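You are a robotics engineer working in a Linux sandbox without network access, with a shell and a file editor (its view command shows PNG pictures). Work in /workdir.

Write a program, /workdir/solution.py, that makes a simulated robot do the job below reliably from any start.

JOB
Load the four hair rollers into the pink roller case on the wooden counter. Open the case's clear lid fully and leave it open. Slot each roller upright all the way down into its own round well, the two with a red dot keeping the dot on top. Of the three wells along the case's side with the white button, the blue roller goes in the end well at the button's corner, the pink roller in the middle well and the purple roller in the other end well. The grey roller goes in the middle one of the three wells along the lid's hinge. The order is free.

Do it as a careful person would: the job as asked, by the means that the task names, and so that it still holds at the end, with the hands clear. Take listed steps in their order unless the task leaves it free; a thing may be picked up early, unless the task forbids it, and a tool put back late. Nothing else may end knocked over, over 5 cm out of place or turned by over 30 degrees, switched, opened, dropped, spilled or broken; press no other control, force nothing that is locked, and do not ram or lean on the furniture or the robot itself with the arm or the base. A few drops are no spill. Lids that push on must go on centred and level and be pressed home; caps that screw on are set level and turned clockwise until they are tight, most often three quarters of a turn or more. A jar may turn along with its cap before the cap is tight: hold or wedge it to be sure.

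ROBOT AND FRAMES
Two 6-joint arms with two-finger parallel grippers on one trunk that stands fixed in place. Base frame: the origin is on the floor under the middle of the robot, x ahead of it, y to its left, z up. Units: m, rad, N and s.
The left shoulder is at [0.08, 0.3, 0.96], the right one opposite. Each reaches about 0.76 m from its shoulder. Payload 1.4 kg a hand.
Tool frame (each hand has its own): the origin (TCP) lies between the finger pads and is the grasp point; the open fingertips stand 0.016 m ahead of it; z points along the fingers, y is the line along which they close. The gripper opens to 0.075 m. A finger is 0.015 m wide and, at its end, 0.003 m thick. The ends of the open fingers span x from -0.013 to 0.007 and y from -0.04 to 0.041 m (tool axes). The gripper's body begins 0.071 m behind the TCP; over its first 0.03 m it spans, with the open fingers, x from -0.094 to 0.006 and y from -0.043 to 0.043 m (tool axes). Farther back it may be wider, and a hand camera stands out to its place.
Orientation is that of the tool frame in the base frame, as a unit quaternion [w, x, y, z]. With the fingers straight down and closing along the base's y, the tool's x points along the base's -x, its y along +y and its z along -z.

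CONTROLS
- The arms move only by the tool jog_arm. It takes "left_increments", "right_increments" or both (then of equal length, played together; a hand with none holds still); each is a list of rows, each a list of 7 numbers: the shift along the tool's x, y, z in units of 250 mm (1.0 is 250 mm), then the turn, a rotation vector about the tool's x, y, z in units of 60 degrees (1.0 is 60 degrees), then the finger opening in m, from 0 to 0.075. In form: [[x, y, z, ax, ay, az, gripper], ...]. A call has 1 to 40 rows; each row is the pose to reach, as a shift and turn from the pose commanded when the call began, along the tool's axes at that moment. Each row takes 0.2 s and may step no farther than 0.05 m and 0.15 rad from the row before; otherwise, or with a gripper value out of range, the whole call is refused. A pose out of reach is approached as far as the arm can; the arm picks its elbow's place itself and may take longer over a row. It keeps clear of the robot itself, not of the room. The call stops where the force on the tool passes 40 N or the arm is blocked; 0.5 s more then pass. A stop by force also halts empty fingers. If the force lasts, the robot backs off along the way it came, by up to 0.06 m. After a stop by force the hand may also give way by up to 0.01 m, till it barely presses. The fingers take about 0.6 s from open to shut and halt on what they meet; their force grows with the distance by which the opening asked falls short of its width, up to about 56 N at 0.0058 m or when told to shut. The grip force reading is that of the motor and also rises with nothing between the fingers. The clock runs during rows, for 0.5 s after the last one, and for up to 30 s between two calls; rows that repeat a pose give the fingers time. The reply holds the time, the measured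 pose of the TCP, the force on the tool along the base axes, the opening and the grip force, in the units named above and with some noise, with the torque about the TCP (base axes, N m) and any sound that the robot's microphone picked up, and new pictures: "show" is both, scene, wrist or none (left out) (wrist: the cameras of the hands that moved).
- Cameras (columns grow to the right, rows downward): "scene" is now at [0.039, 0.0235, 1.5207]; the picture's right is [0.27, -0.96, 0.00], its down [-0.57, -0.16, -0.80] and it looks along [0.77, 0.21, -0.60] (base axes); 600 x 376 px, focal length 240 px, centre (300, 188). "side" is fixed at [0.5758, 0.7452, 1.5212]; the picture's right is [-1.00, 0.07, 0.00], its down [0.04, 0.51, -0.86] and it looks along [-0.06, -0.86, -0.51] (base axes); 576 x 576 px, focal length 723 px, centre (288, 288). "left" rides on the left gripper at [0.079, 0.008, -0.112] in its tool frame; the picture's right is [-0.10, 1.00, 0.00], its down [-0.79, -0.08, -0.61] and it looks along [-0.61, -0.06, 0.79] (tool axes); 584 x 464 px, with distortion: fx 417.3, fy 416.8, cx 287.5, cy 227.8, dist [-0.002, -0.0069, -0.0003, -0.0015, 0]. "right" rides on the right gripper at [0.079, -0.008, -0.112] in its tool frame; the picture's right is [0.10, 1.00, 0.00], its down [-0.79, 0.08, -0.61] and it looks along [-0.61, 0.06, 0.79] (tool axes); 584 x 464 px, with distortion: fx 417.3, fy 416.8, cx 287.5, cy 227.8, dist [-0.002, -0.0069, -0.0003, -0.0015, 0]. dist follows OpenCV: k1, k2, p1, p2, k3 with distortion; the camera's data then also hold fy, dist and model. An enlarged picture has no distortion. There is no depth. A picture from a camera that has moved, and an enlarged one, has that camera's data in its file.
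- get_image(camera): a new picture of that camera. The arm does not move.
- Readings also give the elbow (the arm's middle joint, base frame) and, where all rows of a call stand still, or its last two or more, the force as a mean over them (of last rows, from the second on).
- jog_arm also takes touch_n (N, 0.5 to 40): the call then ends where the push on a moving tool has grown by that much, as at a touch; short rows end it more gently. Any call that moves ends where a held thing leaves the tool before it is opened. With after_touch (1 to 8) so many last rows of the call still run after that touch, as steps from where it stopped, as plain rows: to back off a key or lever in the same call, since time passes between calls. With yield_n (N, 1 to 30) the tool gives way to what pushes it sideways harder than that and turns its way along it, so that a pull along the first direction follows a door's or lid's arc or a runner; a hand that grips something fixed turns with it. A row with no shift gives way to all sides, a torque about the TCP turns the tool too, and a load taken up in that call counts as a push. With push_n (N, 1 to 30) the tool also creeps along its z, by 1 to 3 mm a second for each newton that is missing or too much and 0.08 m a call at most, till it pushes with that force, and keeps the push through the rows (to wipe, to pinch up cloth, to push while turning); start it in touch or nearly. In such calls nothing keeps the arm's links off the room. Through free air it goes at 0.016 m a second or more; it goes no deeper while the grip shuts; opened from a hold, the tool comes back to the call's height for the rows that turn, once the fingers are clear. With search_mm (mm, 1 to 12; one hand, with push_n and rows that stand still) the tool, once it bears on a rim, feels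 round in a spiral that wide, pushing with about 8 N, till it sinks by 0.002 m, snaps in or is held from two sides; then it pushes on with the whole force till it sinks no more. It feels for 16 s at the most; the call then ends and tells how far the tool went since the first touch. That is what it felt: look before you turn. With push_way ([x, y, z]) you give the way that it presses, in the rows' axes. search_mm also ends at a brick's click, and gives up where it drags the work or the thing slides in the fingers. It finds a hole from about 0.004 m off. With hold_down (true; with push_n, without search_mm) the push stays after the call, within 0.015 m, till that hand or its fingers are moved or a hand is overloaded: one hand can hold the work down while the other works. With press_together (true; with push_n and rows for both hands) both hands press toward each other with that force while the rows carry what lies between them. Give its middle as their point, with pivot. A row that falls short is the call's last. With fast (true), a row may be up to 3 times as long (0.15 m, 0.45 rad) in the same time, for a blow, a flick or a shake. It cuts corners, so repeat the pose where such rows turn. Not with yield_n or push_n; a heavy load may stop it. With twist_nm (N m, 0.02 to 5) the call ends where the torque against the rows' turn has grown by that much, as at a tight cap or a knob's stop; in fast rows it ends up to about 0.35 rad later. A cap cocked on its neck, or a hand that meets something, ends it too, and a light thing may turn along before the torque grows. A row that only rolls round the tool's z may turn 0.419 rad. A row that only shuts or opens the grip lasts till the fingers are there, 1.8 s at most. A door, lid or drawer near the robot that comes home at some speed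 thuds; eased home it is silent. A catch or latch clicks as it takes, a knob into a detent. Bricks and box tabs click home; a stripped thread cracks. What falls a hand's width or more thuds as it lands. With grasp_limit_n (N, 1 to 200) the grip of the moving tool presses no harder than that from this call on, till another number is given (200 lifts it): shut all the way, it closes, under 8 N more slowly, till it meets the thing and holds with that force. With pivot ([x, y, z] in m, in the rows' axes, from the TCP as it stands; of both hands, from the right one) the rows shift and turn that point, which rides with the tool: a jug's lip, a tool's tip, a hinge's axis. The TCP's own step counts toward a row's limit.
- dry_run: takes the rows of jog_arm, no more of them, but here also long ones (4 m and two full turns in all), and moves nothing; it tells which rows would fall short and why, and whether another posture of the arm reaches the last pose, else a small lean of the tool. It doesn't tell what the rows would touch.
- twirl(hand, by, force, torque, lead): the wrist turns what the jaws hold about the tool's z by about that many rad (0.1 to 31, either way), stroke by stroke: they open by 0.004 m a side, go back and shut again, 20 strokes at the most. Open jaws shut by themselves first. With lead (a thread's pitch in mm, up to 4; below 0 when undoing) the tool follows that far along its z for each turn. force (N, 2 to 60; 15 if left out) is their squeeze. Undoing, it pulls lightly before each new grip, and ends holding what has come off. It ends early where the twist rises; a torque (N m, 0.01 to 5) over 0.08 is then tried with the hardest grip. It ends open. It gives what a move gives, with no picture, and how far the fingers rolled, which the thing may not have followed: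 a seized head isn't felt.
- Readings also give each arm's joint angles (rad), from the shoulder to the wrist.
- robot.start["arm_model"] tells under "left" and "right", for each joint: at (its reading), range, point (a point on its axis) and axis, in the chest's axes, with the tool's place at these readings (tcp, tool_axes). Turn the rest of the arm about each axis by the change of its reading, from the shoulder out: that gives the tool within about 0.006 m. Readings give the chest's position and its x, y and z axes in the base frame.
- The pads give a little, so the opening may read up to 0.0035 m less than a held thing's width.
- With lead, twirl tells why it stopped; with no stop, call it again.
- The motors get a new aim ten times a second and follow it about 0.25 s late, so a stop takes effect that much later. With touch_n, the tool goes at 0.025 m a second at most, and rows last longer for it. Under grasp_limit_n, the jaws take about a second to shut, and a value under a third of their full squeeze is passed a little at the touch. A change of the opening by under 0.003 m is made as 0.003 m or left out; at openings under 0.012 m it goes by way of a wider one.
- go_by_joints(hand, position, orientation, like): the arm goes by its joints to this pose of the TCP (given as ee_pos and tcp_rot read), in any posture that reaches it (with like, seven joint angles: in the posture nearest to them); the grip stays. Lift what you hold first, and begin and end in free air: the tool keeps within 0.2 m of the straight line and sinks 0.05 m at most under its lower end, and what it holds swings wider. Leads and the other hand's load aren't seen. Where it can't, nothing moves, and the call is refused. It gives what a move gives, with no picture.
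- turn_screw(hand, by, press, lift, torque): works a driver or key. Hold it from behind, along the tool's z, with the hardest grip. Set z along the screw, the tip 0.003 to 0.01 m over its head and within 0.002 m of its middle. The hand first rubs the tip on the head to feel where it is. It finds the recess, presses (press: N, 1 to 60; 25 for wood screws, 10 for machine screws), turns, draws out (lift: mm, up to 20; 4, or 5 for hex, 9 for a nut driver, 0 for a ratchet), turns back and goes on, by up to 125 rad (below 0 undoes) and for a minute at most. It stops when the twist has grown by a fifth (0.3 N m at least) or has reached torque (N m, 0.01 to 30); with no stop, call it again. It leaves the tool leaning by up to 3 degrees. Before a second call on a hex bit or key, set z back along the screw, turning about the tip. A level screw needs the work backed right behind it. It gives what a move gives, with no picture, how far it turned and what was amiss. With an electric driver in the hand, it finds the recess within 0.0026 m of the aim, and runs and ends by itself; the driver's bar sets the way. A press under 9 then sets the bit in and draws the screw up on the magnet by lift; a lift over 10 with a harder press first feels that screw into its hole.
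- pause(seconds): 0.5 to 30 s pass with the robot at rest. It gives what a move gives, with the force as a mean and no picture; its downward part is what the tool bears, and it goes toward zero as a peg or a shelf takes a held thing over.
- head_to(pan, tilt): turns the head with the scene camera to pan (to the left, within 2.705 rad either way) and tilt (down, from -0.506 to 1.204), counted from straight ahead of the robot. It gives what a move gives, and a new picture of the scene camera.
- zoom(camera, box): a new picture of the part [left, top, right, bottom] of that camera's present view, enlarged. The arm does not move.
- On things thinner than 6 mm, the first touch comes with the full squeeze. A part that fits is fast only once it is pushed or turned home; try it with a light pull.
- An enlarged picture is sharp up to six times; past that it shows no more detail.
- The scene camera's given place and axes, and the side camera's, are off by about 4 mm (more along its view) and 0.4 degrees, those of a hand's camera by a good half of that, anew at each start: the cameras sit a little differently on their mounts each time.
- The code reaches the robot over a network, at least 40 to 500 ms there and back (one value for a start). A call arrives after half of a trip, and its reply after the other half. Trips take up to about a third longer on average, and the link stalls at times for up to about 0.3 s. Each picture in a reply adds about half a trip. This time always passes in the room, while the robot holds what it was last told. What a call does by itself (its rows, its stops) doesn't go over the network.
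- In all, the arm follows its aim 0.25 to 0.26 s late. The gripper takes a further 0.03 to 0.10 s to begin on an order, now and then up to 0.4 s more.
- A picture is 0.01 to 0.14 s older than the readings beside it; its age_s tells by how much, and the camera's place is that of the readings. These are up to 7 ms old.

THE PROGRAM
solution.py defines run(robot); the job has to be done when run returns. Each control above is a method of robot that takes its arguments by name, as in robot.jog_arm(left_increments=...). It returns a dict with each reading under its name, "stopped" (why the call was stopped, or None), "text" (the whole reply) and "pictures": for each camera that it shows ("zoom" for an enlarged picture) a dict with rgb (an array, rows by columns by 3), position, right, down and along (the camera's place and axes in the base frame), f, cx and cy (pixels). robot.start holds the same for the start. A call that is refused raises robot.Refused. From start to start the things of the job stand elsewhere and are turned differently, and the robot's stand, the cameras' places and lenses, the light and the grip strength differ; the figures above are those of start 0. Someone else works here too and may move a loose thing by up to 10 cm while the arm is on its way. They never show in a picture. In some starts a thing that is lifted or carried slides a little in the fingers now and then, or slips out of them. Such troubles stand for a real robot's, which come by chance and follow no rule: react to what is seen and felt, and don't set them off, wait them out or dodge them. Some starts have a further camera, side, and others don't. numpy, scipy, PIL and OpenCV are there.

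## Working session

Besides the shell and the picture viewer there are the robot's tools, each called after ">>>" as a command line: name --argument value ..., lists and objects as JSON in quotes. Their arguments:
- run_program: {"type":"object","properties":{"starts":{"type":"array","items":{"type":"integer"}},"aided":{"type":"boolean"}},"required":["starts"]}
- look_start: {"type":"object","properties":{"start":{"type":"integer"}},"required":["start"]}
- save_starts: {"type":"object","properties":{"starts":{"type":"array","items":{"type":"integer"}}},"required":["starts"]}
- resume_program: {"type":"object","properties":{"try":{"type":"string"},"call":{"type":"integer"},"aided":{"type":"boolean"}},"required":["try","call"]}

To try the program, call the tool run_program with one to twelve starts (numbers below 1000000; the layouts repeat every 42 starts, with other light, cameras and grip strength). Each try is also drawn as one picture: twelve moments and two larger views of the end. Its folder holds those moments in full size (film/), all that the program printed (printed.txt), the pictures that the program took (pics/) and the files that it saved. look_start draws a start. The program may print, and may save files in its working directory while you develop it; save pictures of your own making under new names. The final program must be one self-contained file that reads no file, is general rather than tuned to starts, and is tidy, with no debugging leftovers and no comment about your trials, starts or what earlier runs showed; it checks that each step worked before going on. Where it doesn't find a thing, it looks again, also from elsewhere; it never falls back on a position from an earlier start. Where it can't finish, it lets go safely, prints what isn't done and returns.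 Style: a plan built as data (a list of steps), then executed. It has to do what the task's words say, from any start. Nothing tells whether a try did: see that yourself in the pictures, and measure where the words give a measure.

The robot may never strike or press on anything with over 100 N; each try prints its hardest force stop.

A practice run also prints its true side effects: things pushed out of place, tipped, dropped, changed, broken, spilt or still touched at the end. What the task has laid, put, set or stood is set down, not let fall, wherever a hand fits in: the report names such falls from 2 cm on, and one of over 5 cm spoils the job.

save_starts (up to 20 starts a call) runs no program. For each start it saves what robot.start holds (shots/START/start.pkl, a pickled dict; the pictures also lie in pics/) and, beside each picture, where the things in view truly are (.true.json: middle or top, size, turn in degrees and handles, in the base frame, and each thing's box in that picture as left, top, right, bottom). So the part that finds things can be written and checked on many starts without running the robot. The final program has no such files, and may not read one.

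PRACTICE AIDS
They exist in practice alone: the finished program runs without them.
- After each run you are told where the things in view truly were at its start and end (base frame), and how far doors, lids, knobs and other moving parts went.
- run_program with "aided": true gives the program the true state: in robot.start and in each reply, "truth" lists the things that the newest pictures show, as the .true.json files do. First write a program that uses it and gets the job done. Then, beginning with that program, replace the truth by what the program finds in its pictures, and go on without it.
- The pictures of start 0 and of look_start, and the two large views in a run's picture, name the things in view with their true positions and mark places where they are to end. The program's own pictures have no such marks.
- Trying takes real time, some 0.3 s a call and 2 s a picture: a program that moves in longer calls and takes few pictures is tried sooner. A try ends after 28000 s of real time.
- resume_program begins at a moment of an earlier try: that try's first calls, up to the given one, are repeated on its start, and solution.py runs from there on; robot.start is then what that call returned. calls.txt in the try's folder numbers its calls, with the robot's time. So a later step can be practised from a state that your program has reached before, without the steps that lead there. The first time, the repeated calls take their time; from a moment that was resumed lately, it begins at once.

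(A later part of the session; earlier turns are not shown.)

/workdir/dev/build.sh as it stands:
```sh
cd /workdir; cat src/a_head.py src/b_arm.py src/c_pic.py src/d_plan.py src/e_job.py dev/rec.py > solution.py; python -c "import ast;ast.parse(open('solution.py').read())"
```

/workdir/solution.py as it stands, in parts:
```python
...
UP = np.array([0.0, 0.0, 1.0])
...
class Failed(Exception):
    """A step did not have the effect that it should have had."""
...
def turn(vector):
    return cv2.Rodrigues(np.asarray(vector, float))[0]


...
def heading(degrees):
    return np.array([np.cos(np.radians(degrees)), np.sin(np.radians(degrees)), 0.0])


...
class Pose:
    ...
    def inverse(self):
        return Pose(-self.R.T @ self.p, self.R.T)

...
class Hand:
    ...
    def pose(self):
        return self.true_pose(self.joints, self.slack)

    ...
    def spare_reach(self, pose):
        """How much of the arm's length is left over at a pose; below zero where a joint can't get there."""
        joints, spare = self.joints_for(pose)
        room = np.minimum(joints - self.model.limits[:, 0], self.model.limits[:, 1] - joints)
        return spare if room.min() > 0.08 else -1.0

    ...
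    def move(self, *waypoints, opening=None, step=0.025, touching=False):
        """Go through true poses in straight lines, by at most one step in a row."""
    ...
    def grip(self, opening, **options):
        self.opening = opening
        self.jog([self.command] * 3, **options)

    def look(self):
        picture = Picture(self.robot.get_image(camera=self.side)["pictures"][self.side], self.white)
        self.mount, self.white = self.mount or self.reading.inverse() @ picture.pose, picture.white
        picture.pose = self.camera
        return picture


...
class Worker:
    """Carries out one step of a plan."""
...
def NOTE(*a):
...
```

>>> run_program --starts '[19,21,22,23,24,25]' --aided true

```text
start 19: the program ran to its end; ended at 404 s after 211 calls; force stops 0; side effects: none; picture: runs/028_start19/film.png
truly, at the start (base frame, m): heated roller set lid middle [0.689, -0.06, 0.938], turned to -0.0 degrees (shut 0.0, open 105.0); heated roller middle [0.56, -0.006, 0.88], turned -46.0 degrees; back middle roller well top [0.736, -0.06, 0.885], turned -90.0 degrees; heated roller middle [0.592, 0.077, 0.88], turned -160.0 degrees; front left roller well top [0.684, 0.0, 0.885], turned -90.0 degrees; hair curler middle [0.552, -0.124, 0.88], turned 134.0 degrees; front middle roller well top [0.684, -0.06, 0.885], turned -90.0 degrees; hair curler middle [0.54, -0.193, 0.88], turned 49.0 degrees; front right roller well top [0.684, -0.12, 0.885], turned -90.0 degrees; morning pill organiser Sunday lid middle [0.525, 0.297, 0.872], turned to -0.0 degrees (shut 0.0, open 115.0); morning pill organiser Saturday lid middle [0.524, 0.328, 0.872], turned to -0.0 degrees (shut 0.0, open 115.0); morning pill organiser Friday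 lid middle [0.523, 0.359, 0.872], turned to -0.0 degrees (shut 0.0, open 115.0); morning pill organiser middle [0.525, 0.39, 0.86], turned -88.0 degrees; morning pill organiser Wednesday lid middle [0.521, 0.421, 0.872], turned to -0.0 degrees (shut 0.0, open 115.0); morning pill organiser Tuesday lid middle [0.52, 0.452, 0.872], turned to -0.0 degrees (shut 0.0, open 115.0); morning pill organiser Monday lid middle [0.519, 0.483, 0.872], turned to -0.0 degrees (shut 0.0, open 115.0)
truly, at the end (base frame, m): heated roller set lid middle [0.772, -0.06, 1.046], turned to 104.9 degrees (shut 0.0, open 105.0); heated roller middle [0.736, -0.06, 0.915], turned -70.0 degrees; back middle roller well top [0.736, -0.06, 0.885], turned -90.0 degrees; heated roller middle [0.684, 0.0, 0.915], turned -141.0 degrees; front left roller well top [0.684, 0.0, 0.885], turned -90.0 degrees; hair curler middle [0.686, -0.06, 0.915], turned 140.0 degrees; front middle roller well top [0.684, -0.06, 0.885], turned -90.0 degrees; hair curler middle [0.685, -0.119, 0.915], turned 14.0 degrees; front right roller well top [0.684, -0.12, 0.885], turned -90.0 degrees; morning pill organiser Thursday lid middle [0.522, 0.39, 0.872], turned to -0.0 degrees (shut 0.0, open 115.0); morning pill organiser Friday lid middle [0.523, 0.359, 0.872], turned to -0.0 degrees (shut 0.0, open 115.0); morning pill organiser Wednesday lid middle [0.521, 0.421, 0.872], turned to -0.0 degrees (shut 0.0, open 115.0); morning pill organiser Saturday lid middle [0.524, 0.328, 0.872], turned to -0.0 degrees (shut 0.0, open 115.0); morning pill organiser Tuesday lid middle [0.52, 0.452, 0.872], turned to -0.0 degrees (shut 0.0, open 115.0); morning pill organiser middle [0.525, 0.39, 0.86], turned -88.0 degrees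; morning pill organiser Sunday lid middle [0.525, 0.297, 0.872], turned to -0.0 degrees (shut 0.0, open 115.0)
truly, parts that move: heated roller set lid turns from 0 (shut) to 105 (open) degrees: -0 at the start, -0 to 105 on the way, 104.9 at the end; morning pill organiser Sunday lid turns from 0 (shut) to 115 (open) degrees: -0 at the start, -0 to -0 on the way, -0 at the end; morning pill organiser Saturday lid turns from 0 (shut) to 115 (open) degrees: -0 at the start, -0 to -0 on the way, -0 at the end; morning pill organiser Friday lid turns from 0 (shut) to 115 (open) degrees: -0 at the start, -0 to -0 on the way, -0 at the end; morning pill organiser Wednesday lid turns from 0 (shut) to 115 (open) degrees: -0 at the start, -0 to -0 on the way, -0 at the end; morning pill organiser Tuesday lid turns from 0 (shut) to 115 (open) degrees: -0 at the start, -0 to -0 on the way, -0 at the end; morning pill organiser Monday lid turns from 0 (shut) to 115 (open) degrees: -0 at the start, -0 to -0 on the way, -0 at the end; morning pill organiser Thursday lid turns from 0 (shut) to 115 (open) degrees: -0 at the start, -0 to -0 on the way, -0 at the end
Done: the lid is open and each roller is in its well

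start 21: the program ran to its end; ended at 370 s after 220 calls; force stops 0; side effects: none; picture: runs/028_start21/film.png
truly, at the start (base frame, m): heated roller set lid middle [0.689, -0.01, 0.938], turned to -0.0 degrees (shut 0.0, open 105.0); heated roller middle [0.507, -0.018, 0.88], turned -98.0 degrees; back middle roller well top [0.736, -0.01, 0.885], turned -90.0 degrees; heated roller middle [0.572, 0.162, 0.88], turned -70.0 degrees; front left roller well top [0.684, 0.05, 0.885], turned -90.0 degrees; hair curler middle [0.539, -0.101, 0.88], turned 22.0 degrees; front middle roller well top [0.684, -0.01, 0.885], turned -90.0 degrees; hair curler middle [0.52, -0.211, 0.88], turned -132.0 degrees; front right roller well top [0.684, -0.07, 0.885], turned -90.0 degrees; morning pill organiser Sunday lid middle [0.525, 0.347, 0.872], turned to -0.0 degrees (shut 0.0, open 115.0); morning pill organiser Saturday lid middle [0.524, 0.378, 0.872], turned to -0.0 degrees (shut 0.0, open 115.0); morning pill organiser Friday lid middle [0.523, 0.409, 0.872], turned to -0.0 degrees (shut 0.0, open 115.0); morning pill organiser Thursday lid middle [0.522, 0.44, 0.872], turned to -0.0 degrees (shut 0.0, open 115.0); morning pill organiser middle [0.525, 0.44, 0.86], turned -88.0 degrees; morning pill organiser Wednesday lid middle [0.521, 0.471, 0.872], turned to -0.0 degrees (shut 0.0, open 115.0); morning pill organiser Tuesday lid middle [0.52, 0.502, 0.872], turned to -0.0 degrees (shut 0.0, open 115.0)
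truly, at the end (base frame, m): heated roller set lid middle [0.772, -0.01, 1.046], turned to 105.0 degrees (shut 0.0, open 105.0); heated roller middle [0.736, -0.01, 0.915], turned -131.0 degrees; back middle roller well top [0.736, -0.01, 0.885], turned -90.0 degrees; heated roller middle [0.683, 0.05, 0.915], turned -73.0 degrees; front left roller well top [0.684, 0.05, 0.885], turned -90.0 degrees; hair curler middle [0.685, -0.008, 0.915], turned 34.0 degrees; front middle roller well top [0.684, -0.01, 0.885], turned -90.0 degrees; hair curler middle [0.685, -0.07, 0.915], turned -139.0 degrees; front right roller well top [0.684, -0.07, 0.885], turned -90.0 degrees; morning pill organiser Saturday lid middle [0.524, 0.378, 0.872], turned to -0.0 degrees (shut 0.0, open 115.0); morning pill organiser Friday lid middle [0.523, 0.409, 0.872], turned to -0.0 degrees (shut 0.0, open 115.0); morning pill organiser Sunday lid middle [0.525, 0.347, 0.872], turned to -0.0 degrees (shut 0.0, open 115.0); morning pill organiser Thursday lid middle [0.522, 0.44, 0.872], turned to -0.0 degrees (shut 0.0, open 115.0); morning pill organiser Wednesday lid middle [0.521, 0.471, 0.872], turned to -0.0 degrees (shut 0.0, open 115.0); morning pill organiser middle [0.525, 0.44, 0.86], turned -88.0 degrees; morning pill organiser Tuesday lid middle [0.52, 0.502, 0.872], turned to -0.0 degrees (shut 0.0, open 115.0)
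truly, parts that move: heated roller set lid turns from 0 (shut) to 105 (open) degrees: -0 at the start, -0 to 105 on the way, 105 at the end; morning pill organiser Sunday lid turns from 0 (shut) to 115 (open) degrees: -0 at the start, -0 to -0 on the way, -0 at the end; morning pill organiser Saturday lid turns from 0 (shut) to 115 (open) degrees: -0 at the start, -0 to -0 on the way, -0 at the end; morning pill organiser Friday lid turns from 0 (shut) to 115 (open) degrees: -0 at the start, -0 to -0 on the way, -0 at the end; morning pill organiser Thursday lid turns from 0 (shut) to 115 (open) degrees: -0 at the start, -0 to -0 on the way, -0 at the end; morning pill organiser Wednesday lid turns from 0 (shut) to 115 (open) degrees: -0 at the start, -0 to -0 on the way, -0 at the end; morning pill organiser Tuesday lid turns from 0 (shut) to 115 (open) degrees: -0 at the start, -0 to -0 on the way, -0 at the end; heated roller set power button slides from 0 (shut) to 3 (open) mm: -0 at the start, -0 to -0 on the way, -0 at the end
Done: the lid is open and each roller is in its well

start 22: the program ran to its end; ended at 362 s after 211 calls; force stops 0; side effects: none; picture: runs/028_start22/film.png
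truly, at the start (base frame, m): heated roller set lid middle [0.689, -0.01, 0.938], turned to -0.0 degrees (shut 0.0, open 105.0); heated roller middle [0.511, 0.044, 0.88], turned -108.0 degrees; back middle roller well top [0.736, -0.01, 0.885], turned -90.0 degrees; heated roller middle [0.593, 0.111, 0.88], turned -122.0 degrees; front left roller well top [0.684, 0.05, 0.885], turned -90.0 degrees; hair curler middle [0.496, -0.047, 0.88], turned 69.0 degrees; front middle roller well top [0.684, -0.01, 0.885], turned -90.0 degrees; hair curler middle [0.501, -0.208, 0.88], turned -33.0 degrees; front right roller well top [0.684, -0.07, 0.885], turned -90.0 degrees; morning pill organiser Sunday lid middle [0.525, 0.347, 0.872], turned to -0.0 degrees (shut 0.0, open 115.0); morning pill organiser Saturday lid middle [0.524, 0.378, 0.872], turned to -0.0 degrees (shut 0.0, open 115.0); morning pill organiser Friday lid middle [0.523, 0.409, 0.872], turned to -0.0 degrees (shut 0.0, open 115.0); morning pill organiser Thursday lid middle [0.522, 0.44, 0.872], turned to -0.0 degrees (shut 0.0, open 115.0); morning pill organiser middle [0.525, 0.44, 0.86], turned -88.0 degrees; morning pill organiser Wednesday lid middle [0.521, 0.471, 0.872], turned to -0.0 degrees (shut 0.0, open 115.0); morning pill organiser Tuesday lid middle [0.52, 0.502, 0.872], turned to -0.0 degrees (shut 0.0, open 115.0)
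truly, at the end (base frame, m): heated roller set lid middle [0.772, -0.01, 1.046], turned to 105.0 degrees (shut 0.0, open 105.0); heated roller middle [0.736, -0.01, 0.915], turned -100.0 degrees; back middle roller well top [0.736, -0.01, 0.885], turned -90.0 degrees; heated roller middle [0.684, 0.05, 0.915], turned -112.0 degrees; front left roller well top [0.684, 0.05, 0.885], turned -90.0 degrees; hair curler middle [0.685, -0.009, 0.915], turned 74.0 degrees; front middle roller well top [0.684, -0.01, 0.885], turned -90.0 degrees; hair curler middle [0.684, -0.07, 0.915], turned -27.0 degrees; front right roller well top [0.684, -0.07, 0.885], turned -90.0 degrees; morning pill organiser Saturday lid middle [0.524, 0.378, 0.872], turned to -0.0 degrees (shut 0.0, open 115.0); morning pill organiser Friday lid middle [0.523, 0.409, 0.872], turned to -0.0 degrees (shut 0.0, open 115.0); morning pill organiser Sunday lid middle [0.525, 0.347, 0.872], turned to -0.0 degrees (shut 0.0, open 115.0); morning pill organiser Thursday lid middle [0.522, 0.44, 0.872], turned to -0.0 degrees (shut 0.0, open 115.0); morning pill organiser Wednesday lid middle [0.521, 0.471, 0.872], turned to -0.0 degrees (shut 0.0, open 115.0); morning pill organiser middle [0.525, 0.44, 0.86], turned -88.0 degrees; morning pill organiser Tuesday lid middle [0.52, 0.502, 0.872], turned to -0.0 degrees (shut 0.0, open 115.0)
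truly, parts that move: heated roller set lid turns from 0 (shut) to 105 (open) degrees: -0 at the start, -0 to 105 on the way, 105 at the end; morning pill organiser Sunday lid turns from 0 (shut) to 115 (open) degrees: -0 at the start, -0 to -0 on the way, -0 at the end; morning pill organiser Saturday lid turns from 0 (shut) to 115 (open) degrees: -0 at the start, -0 to -0 on the way, -0 at the end; morning pill organiser Friday lid turns from 0 (shut) to 115 (open) degrees: -0 at the start, -0 to -0 on the way, -0 at the end; morning pill organiser Thursday lid turns from 0 (shut) to 115 (open) degrees: -0 at the start, -0 to -0 on the way, -0 at the end; morning pill organiser Wednesday lid turns from 0 (shut) to 115 (open) degrees: -0 at the start, -0 to -0 on the way, -0 at the end; morning pill organiser Tuesday lid turns from 0 (shut) to 115 (open) degrees: -0 at the start, -0 to -0 on the way, -0 at the end; heated roller set power button slides from 0 (shut) to 3 (open) mm: -0 at the start, -0 to -0 on the way, -0 at the end
Done: the lid is open and each roller is in its well

start 23: the program ran to its end; ended at 469 s after 226 calls; force stops 0; side effects: none; picture: runs/028_start23/film.png
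truly, at the start (base frame, m): heated roller set lid middle [0.689, -0.06, 0.938], turned to -0.0 degrees (shut 0.0, open 105.0); heated roller middle [0.527, 0.0, 0.88], turned -160.0 degrees; back middle roller well top [0.736, -0.06, 0.885], turned -90.0 degrees; heated roller middle [0.59, 0.116, 0.88], turned 102.0 degrees; front left roller well top [0.684, 0.0, 0.885], turned -90.0 degrees; hair curler middle [0.506, -0.185, 0.88], turned 172.0 degrees; front middle roller well top [0.684, -0.06, 0.885], turned -90.0 degrees; hair curler middle [0.57, -0.174, 0.88], turned 63.0 degrees; front right roller well top [0.684, -0.12, 0.885], turned -90.0 degrees; morning pill organiser Sunday lid middle [0.525, 0.297, 0.872], turned to -0.0 degrees (shut 0.0, open 115.0); morning pill organiser Saturday lid middle [0.524, 0.328, 0.872], turned to -0.0 degrees (shut 0.0, open 115.0); morning pill organiser middle [0.525, 0.39, 0.86], turned -88.0 degrees; morning pill organiser Wednesday lid middle [0.521, 0.421, 0.872], turned to -0.0 degrees (shut 0.0, open 115.0); morning pill organiser Tuesday lid middle [0.52, 0.452, 0.872], turned to -0.0 degrees (shut 0.0, open 115.0); morning pill organiser Monday lid middle [0.519, 0.483, 0.872], turned to -0.0 degrees (shut 0.0, open 115.0); inhaler cup middle [0.62, 0.48, 0.885], turned -90.0 degrees
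truly, at the end (base frame, m): heated roller set lid middle [0.772, -0.06, 1.046], turned to 104.9 degrees (shut 0.0, open 105.0); heated roller middle [0.736, -0.06, 0.915], turned 171.0 degrees; back middle roller well top [0.736, -0.06, 0.885], turned -90.0 degrees; heated roller middle [0.684, 0.0, 0.915], turned 97.0 degrees; front left roller well top [0.684, 0.0, 0.885], turned -90.0 degrees; hair curler middle [0.685, -0.061, 0.915], turned -171.0 degrees; front middle roller well top [0.684, -0.06, 0.885], turned -90.0 degrees; hair curler middle [0.685, -0.119, 0.915], turned 41.0 degrees; front right roller well top [0.684, -0.12, 0.885], turned -90.0 degrees; morning pill organiser Thursday lid middle [0.522, 0.39, 0.872], turned to -0.0 degrees (shut 0.0, open 115.0); morning pill organiser Friday lid middle [0.523, 0.359, 0.872], turned to -0.0 degrees (shut 0.0, open 115.0); morning pill organiser Wednesday lid middle [0.521, 0.421, 0.872], turned to -0.0 degrees (shut 0.0, open 115.0); morning pill organiser Saturday lid middle [0.524, 0.328, 0.872], turned to -0.0 degrees (shut 0.0, open 115.0); morning pill organiser middle [0.525, 0.39, 0.86], turned -88.0 degrees; morning pill organiser Tuesday lid middle [0.52, 0.452, 0.872], turned to -0.0 degrees (shut 0.0, open 115.0); morning pill organiser Sunday lid middle [0.525, 0.297, 0.872], turned to -0.0 degrees (shut 0.0, open 115.0)
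truly, parts that move: heated roller set lid turns from 0 (shut) to 105 (open) degrees: -0 at the start, -0 to 105 on the way, 104.9 at the end; morning pill organiser Sunday lid turns from 0 (shut) to 115 (open) degrees: -0 at the start, -0 to -0 on the way, -0 at the end; morning pill organiser Saturday lid turns from 0 (shut) to 115 (open) degrees: -0 at the start, -0 to -0 on the way, -0 at the end; morning pill organiser Wednesday lid turns from 0 (shut) to 115 (open) degrees: -0 at the start, -0 to -0 on the way, -0 at the end; morning pill organiser Tuesday lid turns from 0 (shut) to 115 (open) degrees: -0 at the start, -0 to -0 on the way, -0 at the end; morning pill organiser Monday lid turns from 0 (shut) to 115 (open) degrees: -0 at the start, -0 to -0 on the way, -0 at the end; morning pill organiser Thursday lid turns from 0 (shut) to 115 (open) degrees: -0 at the start, -0 to -0 on the way, -0 at the end; morning pill organiser Friday lid turns from 0 (shut) to 115 (open) degrees: -0 at the start, -0 to -0 on the way, -0 at the end
the purple roller was moved
Done: the lid is open and each roller is in its well

start 24: the program ran to its end; ended at 365 s after 208 calls; force stops 0; side effects: none; picture: runs/028_start24/film.png
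truly, at the start (base frame, m): heated roller set lid middle [0.689, -0.01, 0.938], turned to -0.0 degrees (shut 0.0, open 105.0); heated roller middle [0.55, 0.007, 0.88], turned -129.0 degrees; back middle roller well top [0.736, -0.01, 0.885], turned -90.0 degrees; heated roller middle [0.604, 0.121, 0.88], turned 80.0 degrees; front left roller well top [0.684, 0.05, 0.885], turned -90.0 degrees; hair curler middle [0.497, -0.083, 0.88], turned 138.0 degrees; front middle roller well top [0.684, -0.01, 0.885], turned -90.0 degrees; hair curler middle [0.689, -0.165, 0.88], turned 62.0 degrees; front right roller well top [0.684, -0.07, 0.885], turned -90.0 degrees; morning pill organiser Sunday lid middle [0.525, 0.347, 0.872], turned to -0.0 degrees (shut 0.0, open 115.0); morning pill organiser Friday lid middle [0.523, 0.409, 0.872], turned to -0.0 degrees (shut 0.0, open 115.0); morning pill organiser Thursday lid middle [0.522, 0.44, 0.872], turned to -0.0 degrees (shut 0.0, open 115.0); morning pill organiser middle [0.525, 0.44, 0.86], turned -88.0 degrees; morning pill organiser Wednesday lid middle [0.521, 0.471, 0.872], turned to -0.0 degrees (shut 0.0, open 115.0); morning pill organiser Tuesday lid middle [0.52, 0.502, 0.872], turned to -0.0 degrees (shut 0.0, open 115.0); saline bottle middle [0.61, 0.44, 0.909], turned -90.0 degrees
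truly, at the end (base frame, m): heated roller set lid middle [0.772, -0.01, 1.046], turned to 105.0 degrees (shut 0.0, open 105.0); heated roller middle [0.736, -0.01, 0.915], turned -115.0 degrees; heated roller middle [0.684, 0.05, 0.915], turned 89.0 degrees; front left roller well top [0.684, 0.05, 0.885], turned -90.0 degrees; hair curler middle [0.683, -0.009, 0.915], turned 145.0 degrees; front middle roller well top [0.684, -0.01, 0.885], turned -90.0 degrees; hair curler middle [0.685, -0.071, 0.915], turned 58.0 degrees; front right roller well top [0.684, -0.07, 0.885], turned -90.0 degrees; morning pill organiser Saturday lid middle [0.524, 0.378, 0.872], turned to -0.0 degrees (shut 0.0, open 115.0); morning pill organiser Friday lid middle [0.523, 0.409, 0.872], turned to -0.0 degrees (shut 0.0, open 115.0); morning pill organiser Sunday lid middle [0.525, 0.347, 0.872], turned to -0.0 degrees (shut 0.0, open 115.0); morning pill organiser Thursday lid middle [0.522, 0.44, 0.872], turned to -0.0 degrees (shut 0.0, open 115.0); morning pill organiser Wednesday lid middle [0.521, 0.471, 0.872], turned to -0.0 degrees (shut 0.0, open 115.0); morning pill organiser middle [0.525, 0.44, 0.86], turned -88.0 degrees; saline cap middle [0.61, 0.44, 0.972], turned -90.0 degrees; saline bottle middle [0.61, 0.44, 0.909], turned -90.0 degrees
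truly, parts that move: heated roller set lid turns from 0 (shut) to 105 (open) degrees: -0 at the start, -0 to 105 on the way, 105 at the end; morning pill organiser Sunday lid turns from 0 (shut) to 115 (open) degrees: -0 at the start, -0 to -0 on the way, -0 at the end; morning pill organiser Friday lid turns from 0 (shut) to 115 (open) degrees: -0 at the start, -0 to -0 on the way, -0 at the end; morning pill organiser Thursday lid turns from 0 (shut) to 115 (open) degrees: -0 at the start, -0 to -0 on the way, -0 at the end; morning pill organiser Wednesday lid turns from 0 (shut) to 115 (open) degrees: -0 at the start, -0 to -0 on the way, -0 at the end; morning pill organiser Tuesday lid turns from 0 (shut) to 115 (open) degrees: -0 at the start, -0 to -0 on the way, -0 at the end; morning pill organiser Monday lid turns from 0 (shut) to 115 (open) degrees: -0 at the start, -0 to -0 on the way, -0 at the end; morning pill organiser Saturday lid turns from 0 (shut) to 115 (open) degrees: -0 at the start, -0 to -0 on the way, -0 at the end
Done: the lid is open and each roller is in its well

start 25: the program ran to its end; ended at 391 s after 227 calls; force stops 0; side effects: none; picture: runs/028_start25/film.png
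truly, at the start (base frame, m): heated roller set lid middle [0.689, -0.06, 0.938], turned to -0.0 degrees (shut 0.0, open 105.0); heated roller middle [0.528, -0.058, 0.88], turned 118.0 degrees; back middle roller well top [0.736, -0.06, 0.885], turned -90.0 degrees; heated roller middle [0.606, 0.117, 0.88], turned -27.0 degrees; front left roller well top [0.684, 0.0, 0.885], turned -90.0 degrees; hair curler middle [0.501, -0.241, 0.88], turned 60.0 degrees; front middle roller well top [0.684, -0.06, 0.885], turned -90.0 degrees; hair curler middle [0.678, -0.226, 0.88], turned 153.0 degrees; front right roller well top [0.684, -0.12, 0.885], turned -90.0 degrees; morning pill organiser Sunday lid middle [0.525, 0.297, 0.872], turned to -0.0 degrees (shut 0.0, open 115.0); morning pill organiser Saturday lid middle [0.524, 0.328, 0.872], turned to -0.0 degrees (shut 0.0, open 115.0); morning pill organiser Friday lid middle [0.523, 0.359, 0.872], turned to -0.0 degrees (shut 0.0, open 115.0); morning pill organiser middle [0.525, 0.39, 0.86], turned -88.0 degrees; morning pill organiser Wednesday lid middle [0.521, 0.421, 0.872], turned to -0.0 degrees (shut 0.0, open 115.0); morning pill organiser Tuesday lid middle [0.52, 0.452, 0.872], turned to -0.0 degrees (shut 0.0, open 115.0); morning pill organiser Monday lid middle [0.519, 0.483, 0.872], turned to -0.0 degrees (shut 0.0, open 115.0)
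truly, at the end (base frame, m): heated roller set lid middle [0.772, -0.06, 1.046], turned to 104.9 degrees (shut 0.0, open 105.0); heated roller middle [0.735, -0.06, 0.915], turned 98.0 degrees; back middle roller well top [0.736, -0.06, 0.885], turned -90.0 degrees; heated roller middle [0.684, 0.0, 0.915], turned -20.0 degrees; front left roller well top [0.684, 0.0, 0.885], turned -90.0 degrees; hair curler middle [0.685, -0.057, 0.915], turned 79.0 degrees; front middle roller well top [0.684, -0.06, 0.885], turned -90.0 degrees; hair curler middle [0.685, -0.119, 0.915], turned 149.0 degrees; front right roller well top [0.684, -0.12, 0.885], turned -90.0 degrees; morning pill organiser Thursday lid middle [0.522, 0.39, 0.872], turned to -0.0 degrees (shut 0.0, open 115.0); morning pill organiser Friday lid middle [0.523, 0.359, 0.872], turned to -0.0 degrees (shut 0.0, open 115.0); morning pill organiser Wednesday lid middle [0.521, 0.421, 0.872], turned to -0.0 degrees (shut 0.0, open 115.0); morning pill organiser Saturday lid middle [0.524, 0.328, 0.872], turned to -0.0 degrees (shut 0.0, open 115.0); morning pill organiser Tuesday lid middle [0.52, 0.452, 0.872], turned to -0.0 degrees (shut 0.0, open 115.0); morning pill organiser middle [0.525, 0.39, 0.86], turned -88.0 degrees; morning pill organiser Sunday lid middle [0.525, 0.297, 0.872], turned to -0.0 degrees (shut 0.0, open 115.0)
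truly, parts that move: heated roller set lid turns from 0 (shut) to 105 (open) degrees: -0 at the start, -0 to 105 on the way, 104.9 at the end; morning pill organiser Sunday lid turns from 0 (shut) to 115 (open) degrees: -0 at the start, -0 to -0 on the way, -0 at the end; morning pill organiser Saturday lid turns from 0 (shut) to 115 (open) degrees: -0 at the start, -0 to -0 on the way, -0 at the end; morning pill organiser Friday lid turns from 0 (shut) to 115 (open) degrees: -0 at the start, -0 to -0 on the way, -0 at the end; morning pill organiser Wednesday lid turns from 0 (shut) to 115 (open) degrees: -0 at the start, -0 to -0 on the way, -0 at the end; morning pill organiser Tuesday lid turns from 0 (shut) to 115 (open) degrees: -0 at the start, -0 to -0 on the way, -0 at the end; morning pill organiser Monday lid turns from 0 (shut) to 115 (open) degrees: -0 at the start, -0 to -0 on the way, -0 at the end; morning pill organiser Thursday lid turns from 0 (shut) to 115 (open) degrees: -0 at the start, -0 to -0 on the way, -0 at the end
Done: the lid is open and each roller is in its well
```

```bash
cd /workdir && ls runs | tail -8 && cp solution.py dev/sol_028.py && for r in runs/028_*; do echo "== $r"; grep -E "PLAN|FAILED" $r/out.txt; done; cat dev/exp3.py | head -30; cat dev/t24.py
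```

```text
027_start17
027_start19
028_start19
028_start21
028_start22
028_start23
028_start24
028_start25
== runs/028_start19
[10] PLAN (calibrate:l calibrate:r) 
[34] PLAN (hook_lid:r push_lid:r seat:r:grey63 seat:r:blue46 seat:l:pink65 seat:l:purple58) 
[211] PLAN () 
== runs/028_start21
[10] PLAN (calibrate:l calibrate:r) 
[34] PLAN (hook_lid:r push_lid:r seat:r:grey67 seat:l:purple49 seat:r:pink52 seat:r:blue46) 
[220] PLAN () 
== runs/028_start22
[10] PLAN (calibrate:l calibrate:r) 
[34] PLAN (hook_lid:r push_lid:r seat:r:grey65 seat:l:purple52 seat:r:pink52 seat:r:blue46) 
[211] PLAN () 
== runs/028_start23
[10] PLAN (calibrate:l calibrate:r) 
[34] PLAN (hook_lid:r push_lid:r seat:r:grey63 seat:r:blue49 seat:l:pink58 seat:l:purple52) 
[172] FAILED the purple roller was moved 
[177] PLAN (seat:l:purple52) 
[226] PLAN () 
== runs/028_start24
[10] PLAN (calibrate:l calibrate:r) 
[34] PLAN (hook_lid:l push_lid:l seat:l:grey67 seat:l:purple52 seat:r:pink55 seat:r:blue55) 
[208] PLAN () 
== runs/028_start25
[10] PLAN (calibrate:l calibrate:r) 
[34] PLAN (hook_lid:r push_lid:r seat:r:grey61 seat:r:pink55 seat:r:blue52 seat:l:purple55) 
[227] PLAN () 

_NOTE=NOTE
def NOTE(*a):
    if a[0]=='swing':
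        w=sys._getframe(1).f_locals['self']
        w.head.close_up(w.world.case.out([[-0.14, -0.12, 0], [-0.14, 0.12, 0], [0.07, 0, 0.25]]))
        T=REC.last['truth']
        L=[r for r in T if 'set lid' in r['name']]
        if L:
            L=L[0]; piv=np.array(L['pivot']); 
            if not hasattr(w,'p0'): w.p0=piv
            h=w.hand.pose; tip=h.out([0,-np.sign(h.R[2,1])*OPEN/2,0.016])
            loc=lid_frame(w.case.shifted(piv-w.p0),L['now']).into(tip)
            a=a+('lid',L['now'],'case',(piv-w.p0)*1000,'tip',loc*1000)
    _NOTE(*a)
    if a[0]=='STEP' and a[1][0].action in('seat','push_lid'): raise Failed('stop')
exec(open('dev/lib.py').read())
import time,types
st=pickle.load(open(f'shots/0/start.pkl','rb'))
hands=[Hand(types.SimpleNamespace(start=st),s) for s in('left','right')]
ro=RL[sys.argv[1]]
Planner.arranging=lambda s,w,n:(0,[None])
for x,y in [(.53,0),(.58,0),(.54,.15),(.6,.15),(.65,.16),(.6,.24)]:
    out=f'{x:.2f} {y:.2f}:'; t0=time.time()
    for a in range(0,360 if ro.dotted else 180,30):
        w=World(Pose(np.array([.71,-.01,.85]),np.eye(3)),.48,105.,{ro:along_axis([x,y,.85+ro.radius],heading(a))},frozenset())
        P=Planner(hands); s=P.plan(w)[0]
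        if s is None: out+='    ---    '; continue
        pose,load,spot=s.details; g=np.degrees(np.arctan2(-load.pose.R[0,2],-load.pose.R[2,2])).round()
        ax=load.put(spot,P.place(w,s.hand,load,spot)[1]).R@load.pose.R[:,2]
        out+=' %s%4d %4s'%(s.hand.side[0],g,'up' if load.up is None else '>%d'%(np.degrees(np.arctan2(ax[1],ax[0]))%360))
    print(out,'%.0fs'%(time.time()-t0),flush=True)
```

View /workdir/runs/028_start23/film.png

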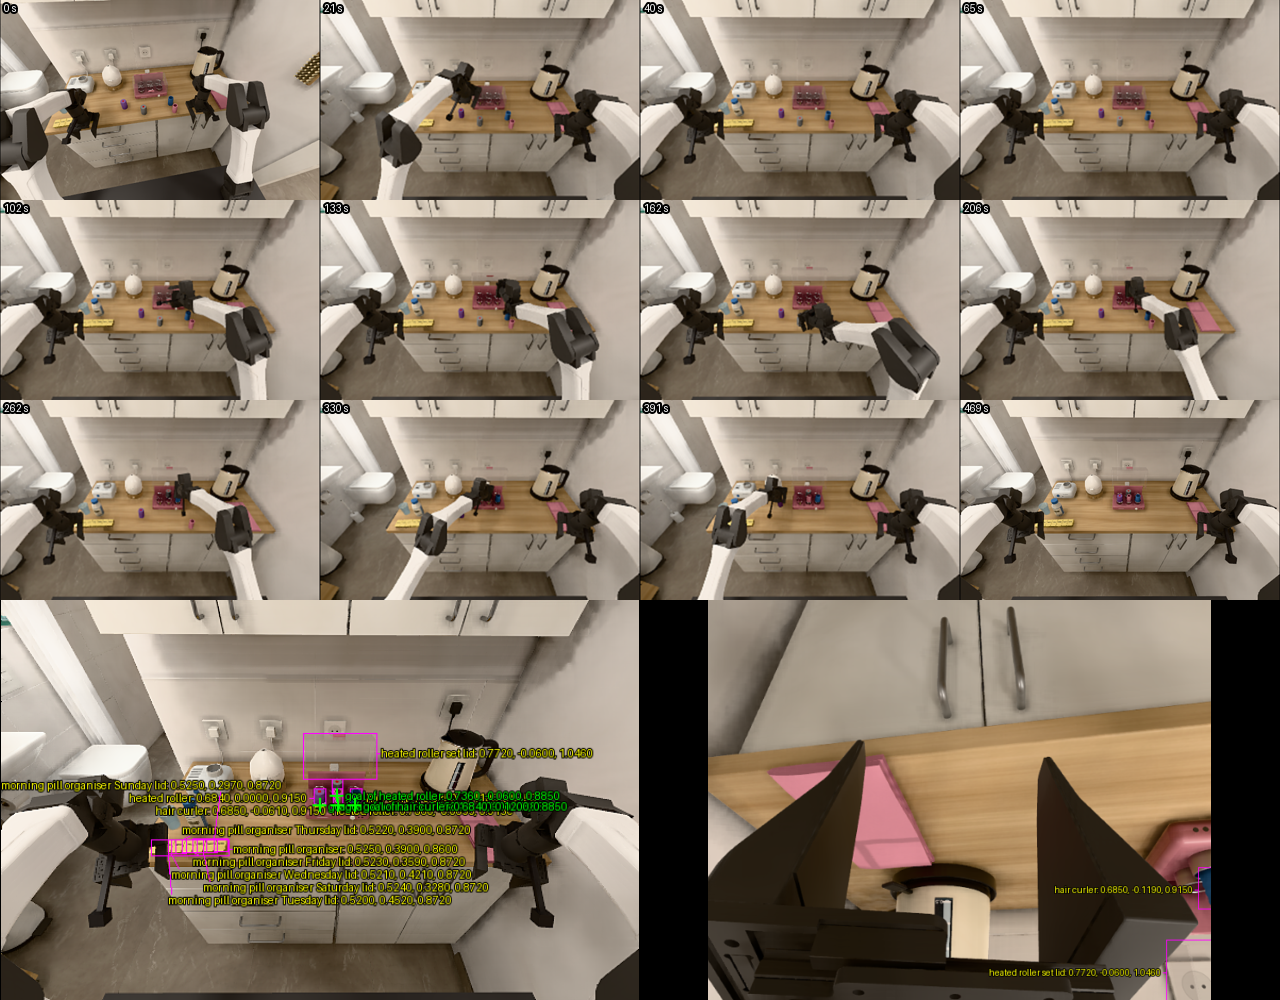

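```bash
cd /workdir && cat > dev/t32.py <<'EOF'
import re,glob,pickle,numpy as np
for r in sorted(glob.glob('runs/02[2348]_*')):
    out=[];cur=[]
    for l in open(r+'/out.txt'):
        if 'STEP' in l:
            if cur: out.append(cur)
            cur=[]
        m=re.search(r'\[(\d+)\] see_held (\S+) (\S+) \[(.*?)\] (\S+)',l)
        if m and float(m[2])>0.7: cur.append([float(x) for x in m[4].split()]+[float(m[5])])
    if cur: out.append(cur)
    print(r,' | '.join('%.1f %.1f %.0f'%tuple(np.ptp(np.array(c),axis=0)[[0,2,3]]) for c in out))
seen=set()
for r in sorted(glob.glob('runs/*/log.pkl')):
    try: log=pickle.load(open(r,'rb'))[1]
    except Exception as e: continue
    for i,(n,k,o) in enumerate(log):
        if o.get('stopped'):
            s=re.sub(r'[\d.]+','#',o['stopped'])
            if s not in seen: seen.add(s); print(r,i+1,o['stopped'],'||',o['text'][:300].replace('\n',' / '))
EOF
python dev/t32.py
```

```text
runs/022_start20 
runs/022_start6 
runs/022_start9 
runs/023_start0 
runs/023_start1 
runs/023_start10 
runs/023_start11 
runs/023_start2 
runs/023_start8 
runs/024_start1 0.1 0.1 0 | 0.7 1.4 5 | 1.4 0.9 4 | 0.4 0.8 2 | 0.9 1.1 1
runs/024_start12 0.9 0.9 3 | 0.6 0.7 1 | 1.0 1.6 1 | 1.3 1.7 3
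runs/024_start13 0.2 0.7 4 | 0.3 0.2 0 | 0.2 0.2 1 | 0.7 0.6 1
runs/024_start14 0.8 0.7 2 | 0.1 0.1 1 | 1.8 1.8 3 | 0.6 0.6 1
runs/024_start15 0.1 0.3 3 | 0.6 0.5 1 | 1.0 1.7 5 | 2.3 2.1 4
runs/024_start16 1.0 1.4 1 | 0.7 0.8 0 | 0.4 0.5 1 | 0.8 0.5 2
runs/024_start17 0.5 0.9 2 | 0.1 0.2 0 | 0.9 0.7 2 | 1.5 1.4 2
runs/024_start18 0.4 0.4 3 | 0.6 1.2 2 | 1.0 0.7 3 | 1.0 0.8 2
runs/028_start19 0.5 0.3 2 | 0.3 0.4 1 | 0.3 0.4 1 | 1.2 1.3 3
runs/028_start21 0.6 0.4 2 | 0.6 0.7 2 | 0.6 0.5 1 | 0.7 0.4 3
runs/028_start22 0.2 0.5 4 | 0.3 0.5 1 | 0.2 0.2 0 | 2.2 1.7 5
runs/028_start23 2.7 0.7 6 | 2.2 1.8 5 | 0.7 0.9 2 | 0.5 0.4 1
runs/028_start24 1.1 1.7 3 | 1.0 0.8 2 | 0.7 0.9 1 | 1.0 1.3 2
runs/028_start25 1.5 1.6 4 | 0.4 0.4 0 | 0.3 0.7 1 | 1.0 0.9 1Traceback (most recent call last):
  File "/workdir/dev/t32.py", line 16, in <module>
    for i,(n,k,o) in enumerate(log):
          ^^^^^^^
ValueError: too many values to unpack (expected 3)
```

```bash
cd /workdir && cat > dev/t33.py <<'EOF'
import re,glob,pickle,numpy as np
seen=set()
for r in sorted(glob.glob('runs/*/log.pkl')):
    try: log=pickle.load(open(r,'rb'))[1]
    except Exception as e: continue
    for i,e in enumerate(log):
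        o=[x for x in e if isinstance(x,dict) and 'text' in x] if isinstance(e,(tuple,list)) else []
        if o and o[0].get('stopped'):
            o=o[0]; s=re.sub(r'[\d.]+','#',o['stopped'])
            if s not in seen: seen.add(s); print(r,i+1,o['stopped'],'||',o['text'][:700].replace('\n',' / '))
EOF
python dev/t33.py; grep -h "gap" runs/02[48]_*/out.txt | awk '{print $3}' | sort -n | uniq -c | tr '\n' ' '; python - <<'EOF'
import pickle
s,log,n=pickle.load(open('/workdir/runs/028_start23/log.pkl','rb'))
for i,(nm,k,o) in enumerate(log):
    if 'grasp_limit_n' in k: print(i+1,o['text'][:900]); print(log[i+1][2]['text'][:900]); break
EOF
```

```text
runs/013_start0/log.pkl 163 stopped in row 6 (left hand): the held thing left the tool; the commanded pose is now the measured one || time_s: 306.3 / left_ee_pos: [0.5472, 0.1745, 0.9849] / left_tcp_rot: [0.527, 0.098, 0.844, -0.036] / left_wrist_force: [-2.7, 1.4, -0.2] / left_wrist_torque: [-0.01, -0.02, -0.08] / left_finger_gap: 0.0064 / left_grip_force: 0.0 / left_joint angles: [0.281, 0.197, 0.0, 1.97, -0.136, 1.658, -0.005] / left_elbow: [0.129, 0.28, 1.2191] / right_ee_pos: [0.338, -0.379, 0.9906] / right_tcp_rot: [0.151, 0.126, 0.98, -0.026] / right_wrist_force: [0.2, -0.5, 0.4] / right_wrist_torque: [0.01, -0.01, 0.02] / right_finger_gap: 0.0748 / right_grip_force: 0.0 / right_joint angles: [-0.269, -0.052, 0.0, 1.826, 1.061, 1.581, -0.014] / right_elbow: [0.066, -0.302, 1.2239] / left joints allow a turn about the tool's z of: [2.094, -2.094] / che
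runs/021_start6/log.pkl 146 stopped in row 11 (left hand): the force on the tool passed its limit at 40 N (the readings are from after the stop); the commanded pose is now the measured one || time_s: 305.1 / left_ee_pos: [0.7308, -0.0163, 0.9591] / left_tcp_rot: [0.6, 0.109, 0.787, -0.094] / left_wrist_force: [4.2, -2.2, -0.8] / left_wrist_torque: [-0.01, -0.03, -0.06] / left_finger_gap: 0.0351 / left_grip_force: 33.5 / left_joint angles: [0.476, 1.278, 0.0, 0.419, 0.145, 1.749, 0.066] / left_elbow: [0.3021, 0.175, 1.0359] / right_ee_pos: [0.3386, -0.3836, 0.9936] / right_tcp_rot: [0.149, 0.118, 0.981, -0.021] / right_wrist_force: [-0.3, 0.4, 0.5] / right_wrist_torque: [-0.03, 0.0, -0.04] / right_finger_gap: 0.075 / right_grip_force: 0.1 / right_joint angles: [-0.29, -0.04, 0.0, 1.801, 1.079, 1.56, -0.049] / right_elbow: [0.069, -0.3029, 1.224] / left joints allow a turn about the tool's z of: [2.094, -1.92] / ches
      1 26.9       1 27.0       1 27.6       1 28.1       1 28.2       1 28.5       2 28.8       2 28.9       3 29.0       1 29.1       1 29.2       1 30.3       1 30.4       1 30.8       1 31.5       1 31.6       1 32.0       2 32.1       2 32.2       1 32.3       1 32.5       1 32.6       1 32.8       1 33.8       1 33.9       2 34.0       1 34.1       3 34.2       1 34.3       1 34.4       2 34.7       2 34.8       4 34.9       8 35.0       1 35.1       1 35.2 74 time_s: 171.9
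left_ee_pos: [0.3368, 0.3786, 0.9964]
left_tcp_rot: [0.183, -0.146, 0.972, 0.01]
left_wrist_force: [0.7, 0.1, -0.7]
left_mean force: [0.87, -0.04, 0.02]
left_wrist_torque: [0.01, -0.05, 0.04]
left_finger_gap: 0.0749
left_grip_force: 0.0
left_joint angles: [-0.297, -0.112, 0.0, 1.866, 1.019, 1.538, 0.009]
left_elbow: [0.051, 0.2971, 1.2219]
right_ee_pos: [0.5152, 0.009, 0.9175]
right_tcp_rot: [0.524, -0.262, 0.789, 0.183]
right_wrist_force: [-0.2, 0.9, 1.3]
right_mean force: [0.62, -0.22, 1.39]
right_wrist_torque: [-0.05, 0.13, 0.02]
right_finger_gap: 0.0342
right_grip_force: 33.9
right_joint angles: [0.574, 0.468, 0.0, 1.955, -0.457, 1.494, -0.016]
right_elbow: [0.177, -0.224, 1.196]
right joints allow a turn about the tool's z of: [2.094, -1.92]
chest position: [-0.0001, 0.0, 0.96]
chest axes: [[1.0, 0.0, 0.0], [0.0, 1.0, 0.0], [0.0, 0.0, 1.0]]
head pan, tilt: [0.0, 0.75]
time_s: 174.4
left_ee_pos: [0.3368, 0.3786, 0.9964]
left_tcp_rot: [0.183, -0.146, 0.972, 0.01]
left_wrist_force: [0.8, 0.7, 0.5]
left_wrist_torque: [0.02, -0.01, 0.04]
left_finger_gap: 0.0749
left_grip_force: 0.1
left_joint angles: [-0.297, -0.112, 0.0, 1.866, 1.019, 1.538, 0.009]
left_elbow: [0.051, 0.2971, 1.2219]
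right_ee_pos: [0.4975, -0.0053, 0.9942]
right_tcp_rot: [0.518, -0.265, 0.793, 0.182]
right_wrist_force: [0.5, 1.1, -2.4]
right_wrist_torque: [0.06, 0.02, -0.01]
right_finger_gap: 0.0342
right_grip_force: 33.9
right_joint angles: [0.567, 0.258, 0.0, 1.897, -0.175, 1.485, -0.021]
right_elbow: [0.1339, -0.253, 1.215]
right joints allow a turn about the tool's z of: [2.094, -1.92]
chest position: [-0.0001, 0.0, 0.96]
chest axes: [[1.0, 0.0, 0.0], [0.0, 1.0, 0.0], [0.0, 0.0, 1.0]]
head pan, tilt: [0.0, 0.75]
```

```bash
cd /workdir && python - <<'EOF'
import pickle,numpy as np
L=pickle.load(open('runs/013_start0/log.pkl','rb')); log=L[1]
for i in range(152,168):
    nm,k,o=log[i]
    print(i+1,nm,{a:(len(b) if isinstance(b,list) else b) for a,b in k.items()},o['time_s'],o['left_ee_pos'],o['left_finger_gap'],o['left_grip_force'],o['stopped'], [ (r['name'],np.round(r['centre'],3).tolist(),r.get('tilt')) for r in (o.get('truth') or []) if r['name'] in('heated roller','hair curler') and r['centre'][1]>0.08])
print([k for n,k,o in log if 'grasp_limit_n' in k and k.pop('left_increments',0)!=1 and k.pop('right_increments',0)!=1])
EOF
grep -n -B8 -A12 "left the tool" runs/013_start0/out.txt | cut -c1-200 | head -50
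```

```text
170-[154] seated? blue 0.000 0.000 0.701 0.656 [0.000 0.000 0.000] 
171-[154] standing blue 0.919 ([0.542 -0.232 0.877] 1.000) 
172-[154] seated? purple 0.000 0.000 0.707 0.648 [0.000 0.000 0.000] 
173-[154] standing purple 0.988 ([0.575 0.174 0.878] 1.000) 
174-[154] STEP seat left purple  
175-[158] see_loose purple 0.857 [-0.014 0.410 -1.2] 
176-[161] see_loose purple 1.0 [-0.256 -0.553 0.325] 
177-[162] gap 0.035 
178:[163] FAILED the left arm stopped short (stopped in row 6 (left hand): the held thing left the tool; the commanded pose is now the measured one) 
179-[167] survey [0.714 -0.010 0.848] 0.010 0.910 lid 105.0 0.763 edge 0.484 
180-[167] seated? grey 0.966 1.000 0.835 1.6 [0.001 0.000 0.000] 
181-[167] seated? pink 0.362 0.224 0.842 0.027 [0.007 -0.005 0.000] 
182-[167] standing pink 0.773 ([0.557 -0.035 0.878] 1.000) 
183-[167] seated? blue 0.000 0.000 0.707 0.650 [0.000 0.000 0.000] 
184-[167] standing blue 0.920 ([0.542 -0.232 0.877] 1.000) 
185-[167] seated? purple 0.000 0.000 0.712 0.653 [0.000 0.000 0.000] 
186-[167] standing purple 0.413 ([0.578 0.212 0.878] -1.000) 
187-[167] PLAN ((seat right blue) (seat left pink)) 
188-[167] STEP seat right blue  
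189-[171] see_loose blue 1.0 [-0.282 0.291 0.867] 
190-[174] see_loose blue 1.0 [-1.2 -0.627 0.701] Traceback (most recent call last):
  File "<stdin>", line 5, in <module>
KeyError: 'time_s'
```

```bash
cd /workdir && python - <<'EOF'
import pickle,numpy as np
L=pickle.load(open('runs/013_start0/log.pkl','rb')); log=L[1]
for i in range(157,168):
    nm,k,o=log[i]
    print(i+1,nm,{a:(len(b) if isinstance(b,list) else b) for a,b in k.items()},o.get('time_s'),o.get('left_ee_pos'),o.get('left_finger_gap'),o.get('left_grip_force'),(o.get('stopped') or '')[:30], [ (r['name'],np.round(r['centre'],3).tolist(),r.get('tilt')) for r in (o.get('truth') or []) if r['name'] in('heated roller','hair curler') and r['centre'][1]>0.08])
print([k['grasp_limit_n'] for n,k,o in log if 'grasp_limit_n' in k])
EOF
ls runs/013_start0 runs/013_start0/pics | head -20; cat runs/013_start0/printed.txt | head
```

```text
158 get_image {'camera': 'left'} None None None None  [('heated roller', [0.571, 0.173, 0.88], 0)]
159 jog_arm {'left_increments': 5} 297.9 [0.5344, 0.1785, 0.9327] 0.0632 0.0  [('heated roller', [0.571, 0.173, 0.88], 0)]
160 jog_arm {'left_increments': 7} 299.9 [0.5624, 0.17, 0.9154] 0.0632 0.1  [('heated roller', [0.571, 0.173, 0.88], 0)]
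161 get_image {'camera': 'left'} None None None None  [('heated roller', [0.571, 0.173, 0.88], 0)]
162 jog_arm {'left_increments': 3, 'grasp_limit_n': 20} 303.5 [0.564, 0.1703, 0.917] 0.0352 16.5  [('heated roller', [0.571, 0.172, 0.88], 0)]
163 jog_arm {'left_increments': 9} 306.3 [0.5472, 0.1745, 0.9849] 0.0064 0.0 stopped in row 6 (left hand):  [('heated roller', [0.592, 0.209, 0.868], 90)]
164 jog_arm {'left_increments': 3} 307.5 [0.5389, 0.1755, 0.9899] 0.0 5.3  [('heated roller', [0.592, 0.209, 0.868], 90)]
165 jog_arm {'left_increments': 15} 311.2 [0.333, 0.3856, 0.9956] 0.0748 0.0  [('heated roller', [0.592, 0.209, 0.868], 90)]
166 zoom {'camera': 'scene', 'box': 4} None None None None  [('heated roller', [0.592, 0.209, 0.868], 90)]
167 zoom {'camera': 'scene', 'box': 4} None None None None  [('heated roller', [0.592, 0.209, 0.868], 90)]
168 jog_arm {'right_increments': 13} 317.9 [0.3332, 0.3859, 0.9958] 0.0748 0.1  [('heated roller', [0.592, 0.209, 0.868], 90)]
[20, 20, 20, 20, 20]
runs/013_start0:
calls.txt
film
film.png
log.pkl
out.txt
pics
printed.txt
solution.py

runs/013_start0/pics:
000_left.json
000_left.png
000_right.json
000_right.png
000_scene.json
000_scene.png
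000_side.json
000_side.png
003_scene.json
the grey roller did not go into its well
the left arm stopped short (stopped in row 6 (left hand): the held thing left the tool; the commanded pose is now the measured one)
lid 105.0 seated ['blue', 'grey', 'pink']
```

```bash
cd /workdir && cat > dev/exp4.py <<'EOF'

# development only: lets rollers go, to practise the recovery
_pick=Worker.pick; _dropped=set(); _R=[]
def pick(self,pose,load):
    _pick(self,pose,load)
    if not _R: _R.append(np.random.default_rng(int(abs(REC.start['left_ee_pos'][0]*1e4+REC.start['right_ee_pos'][2]*1e7))+SEED))
    rng=_R[0]; r=load.roller; h=self.hand
    if len(_dropped)<DROPS and r not in _dropped and rng.random()<0.8:
        _dropped.add(r)
        tool=pose@load.pose.inverse()
        p=Pose(tool.p+rng.uniform(0.03,0.06)*UP,turn(rng.uniform(0.35,0.6)*rng.choice([-1,1])*heading(rng.uniform(0,180)))@tool.R)
        if h.spare_reach(p)>0.01: h.move(p,step=0.012)
        h.grip(0.06); h.grip(0.0)
        h.look()
        NOTE('DROP',r.name,[(np.array(t['centre']),t['tilt']) for t in REC.last.get('truth',[]) if t['name'] in('heated roller','hair curler')])
        raise Failed('let go for practice')
Worker.pick=pick
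SEED,DROPS=0,2
EOF
sh dev/build.sh; cat dev/exp4.py >> solution.py
```

```text
(no output)
```

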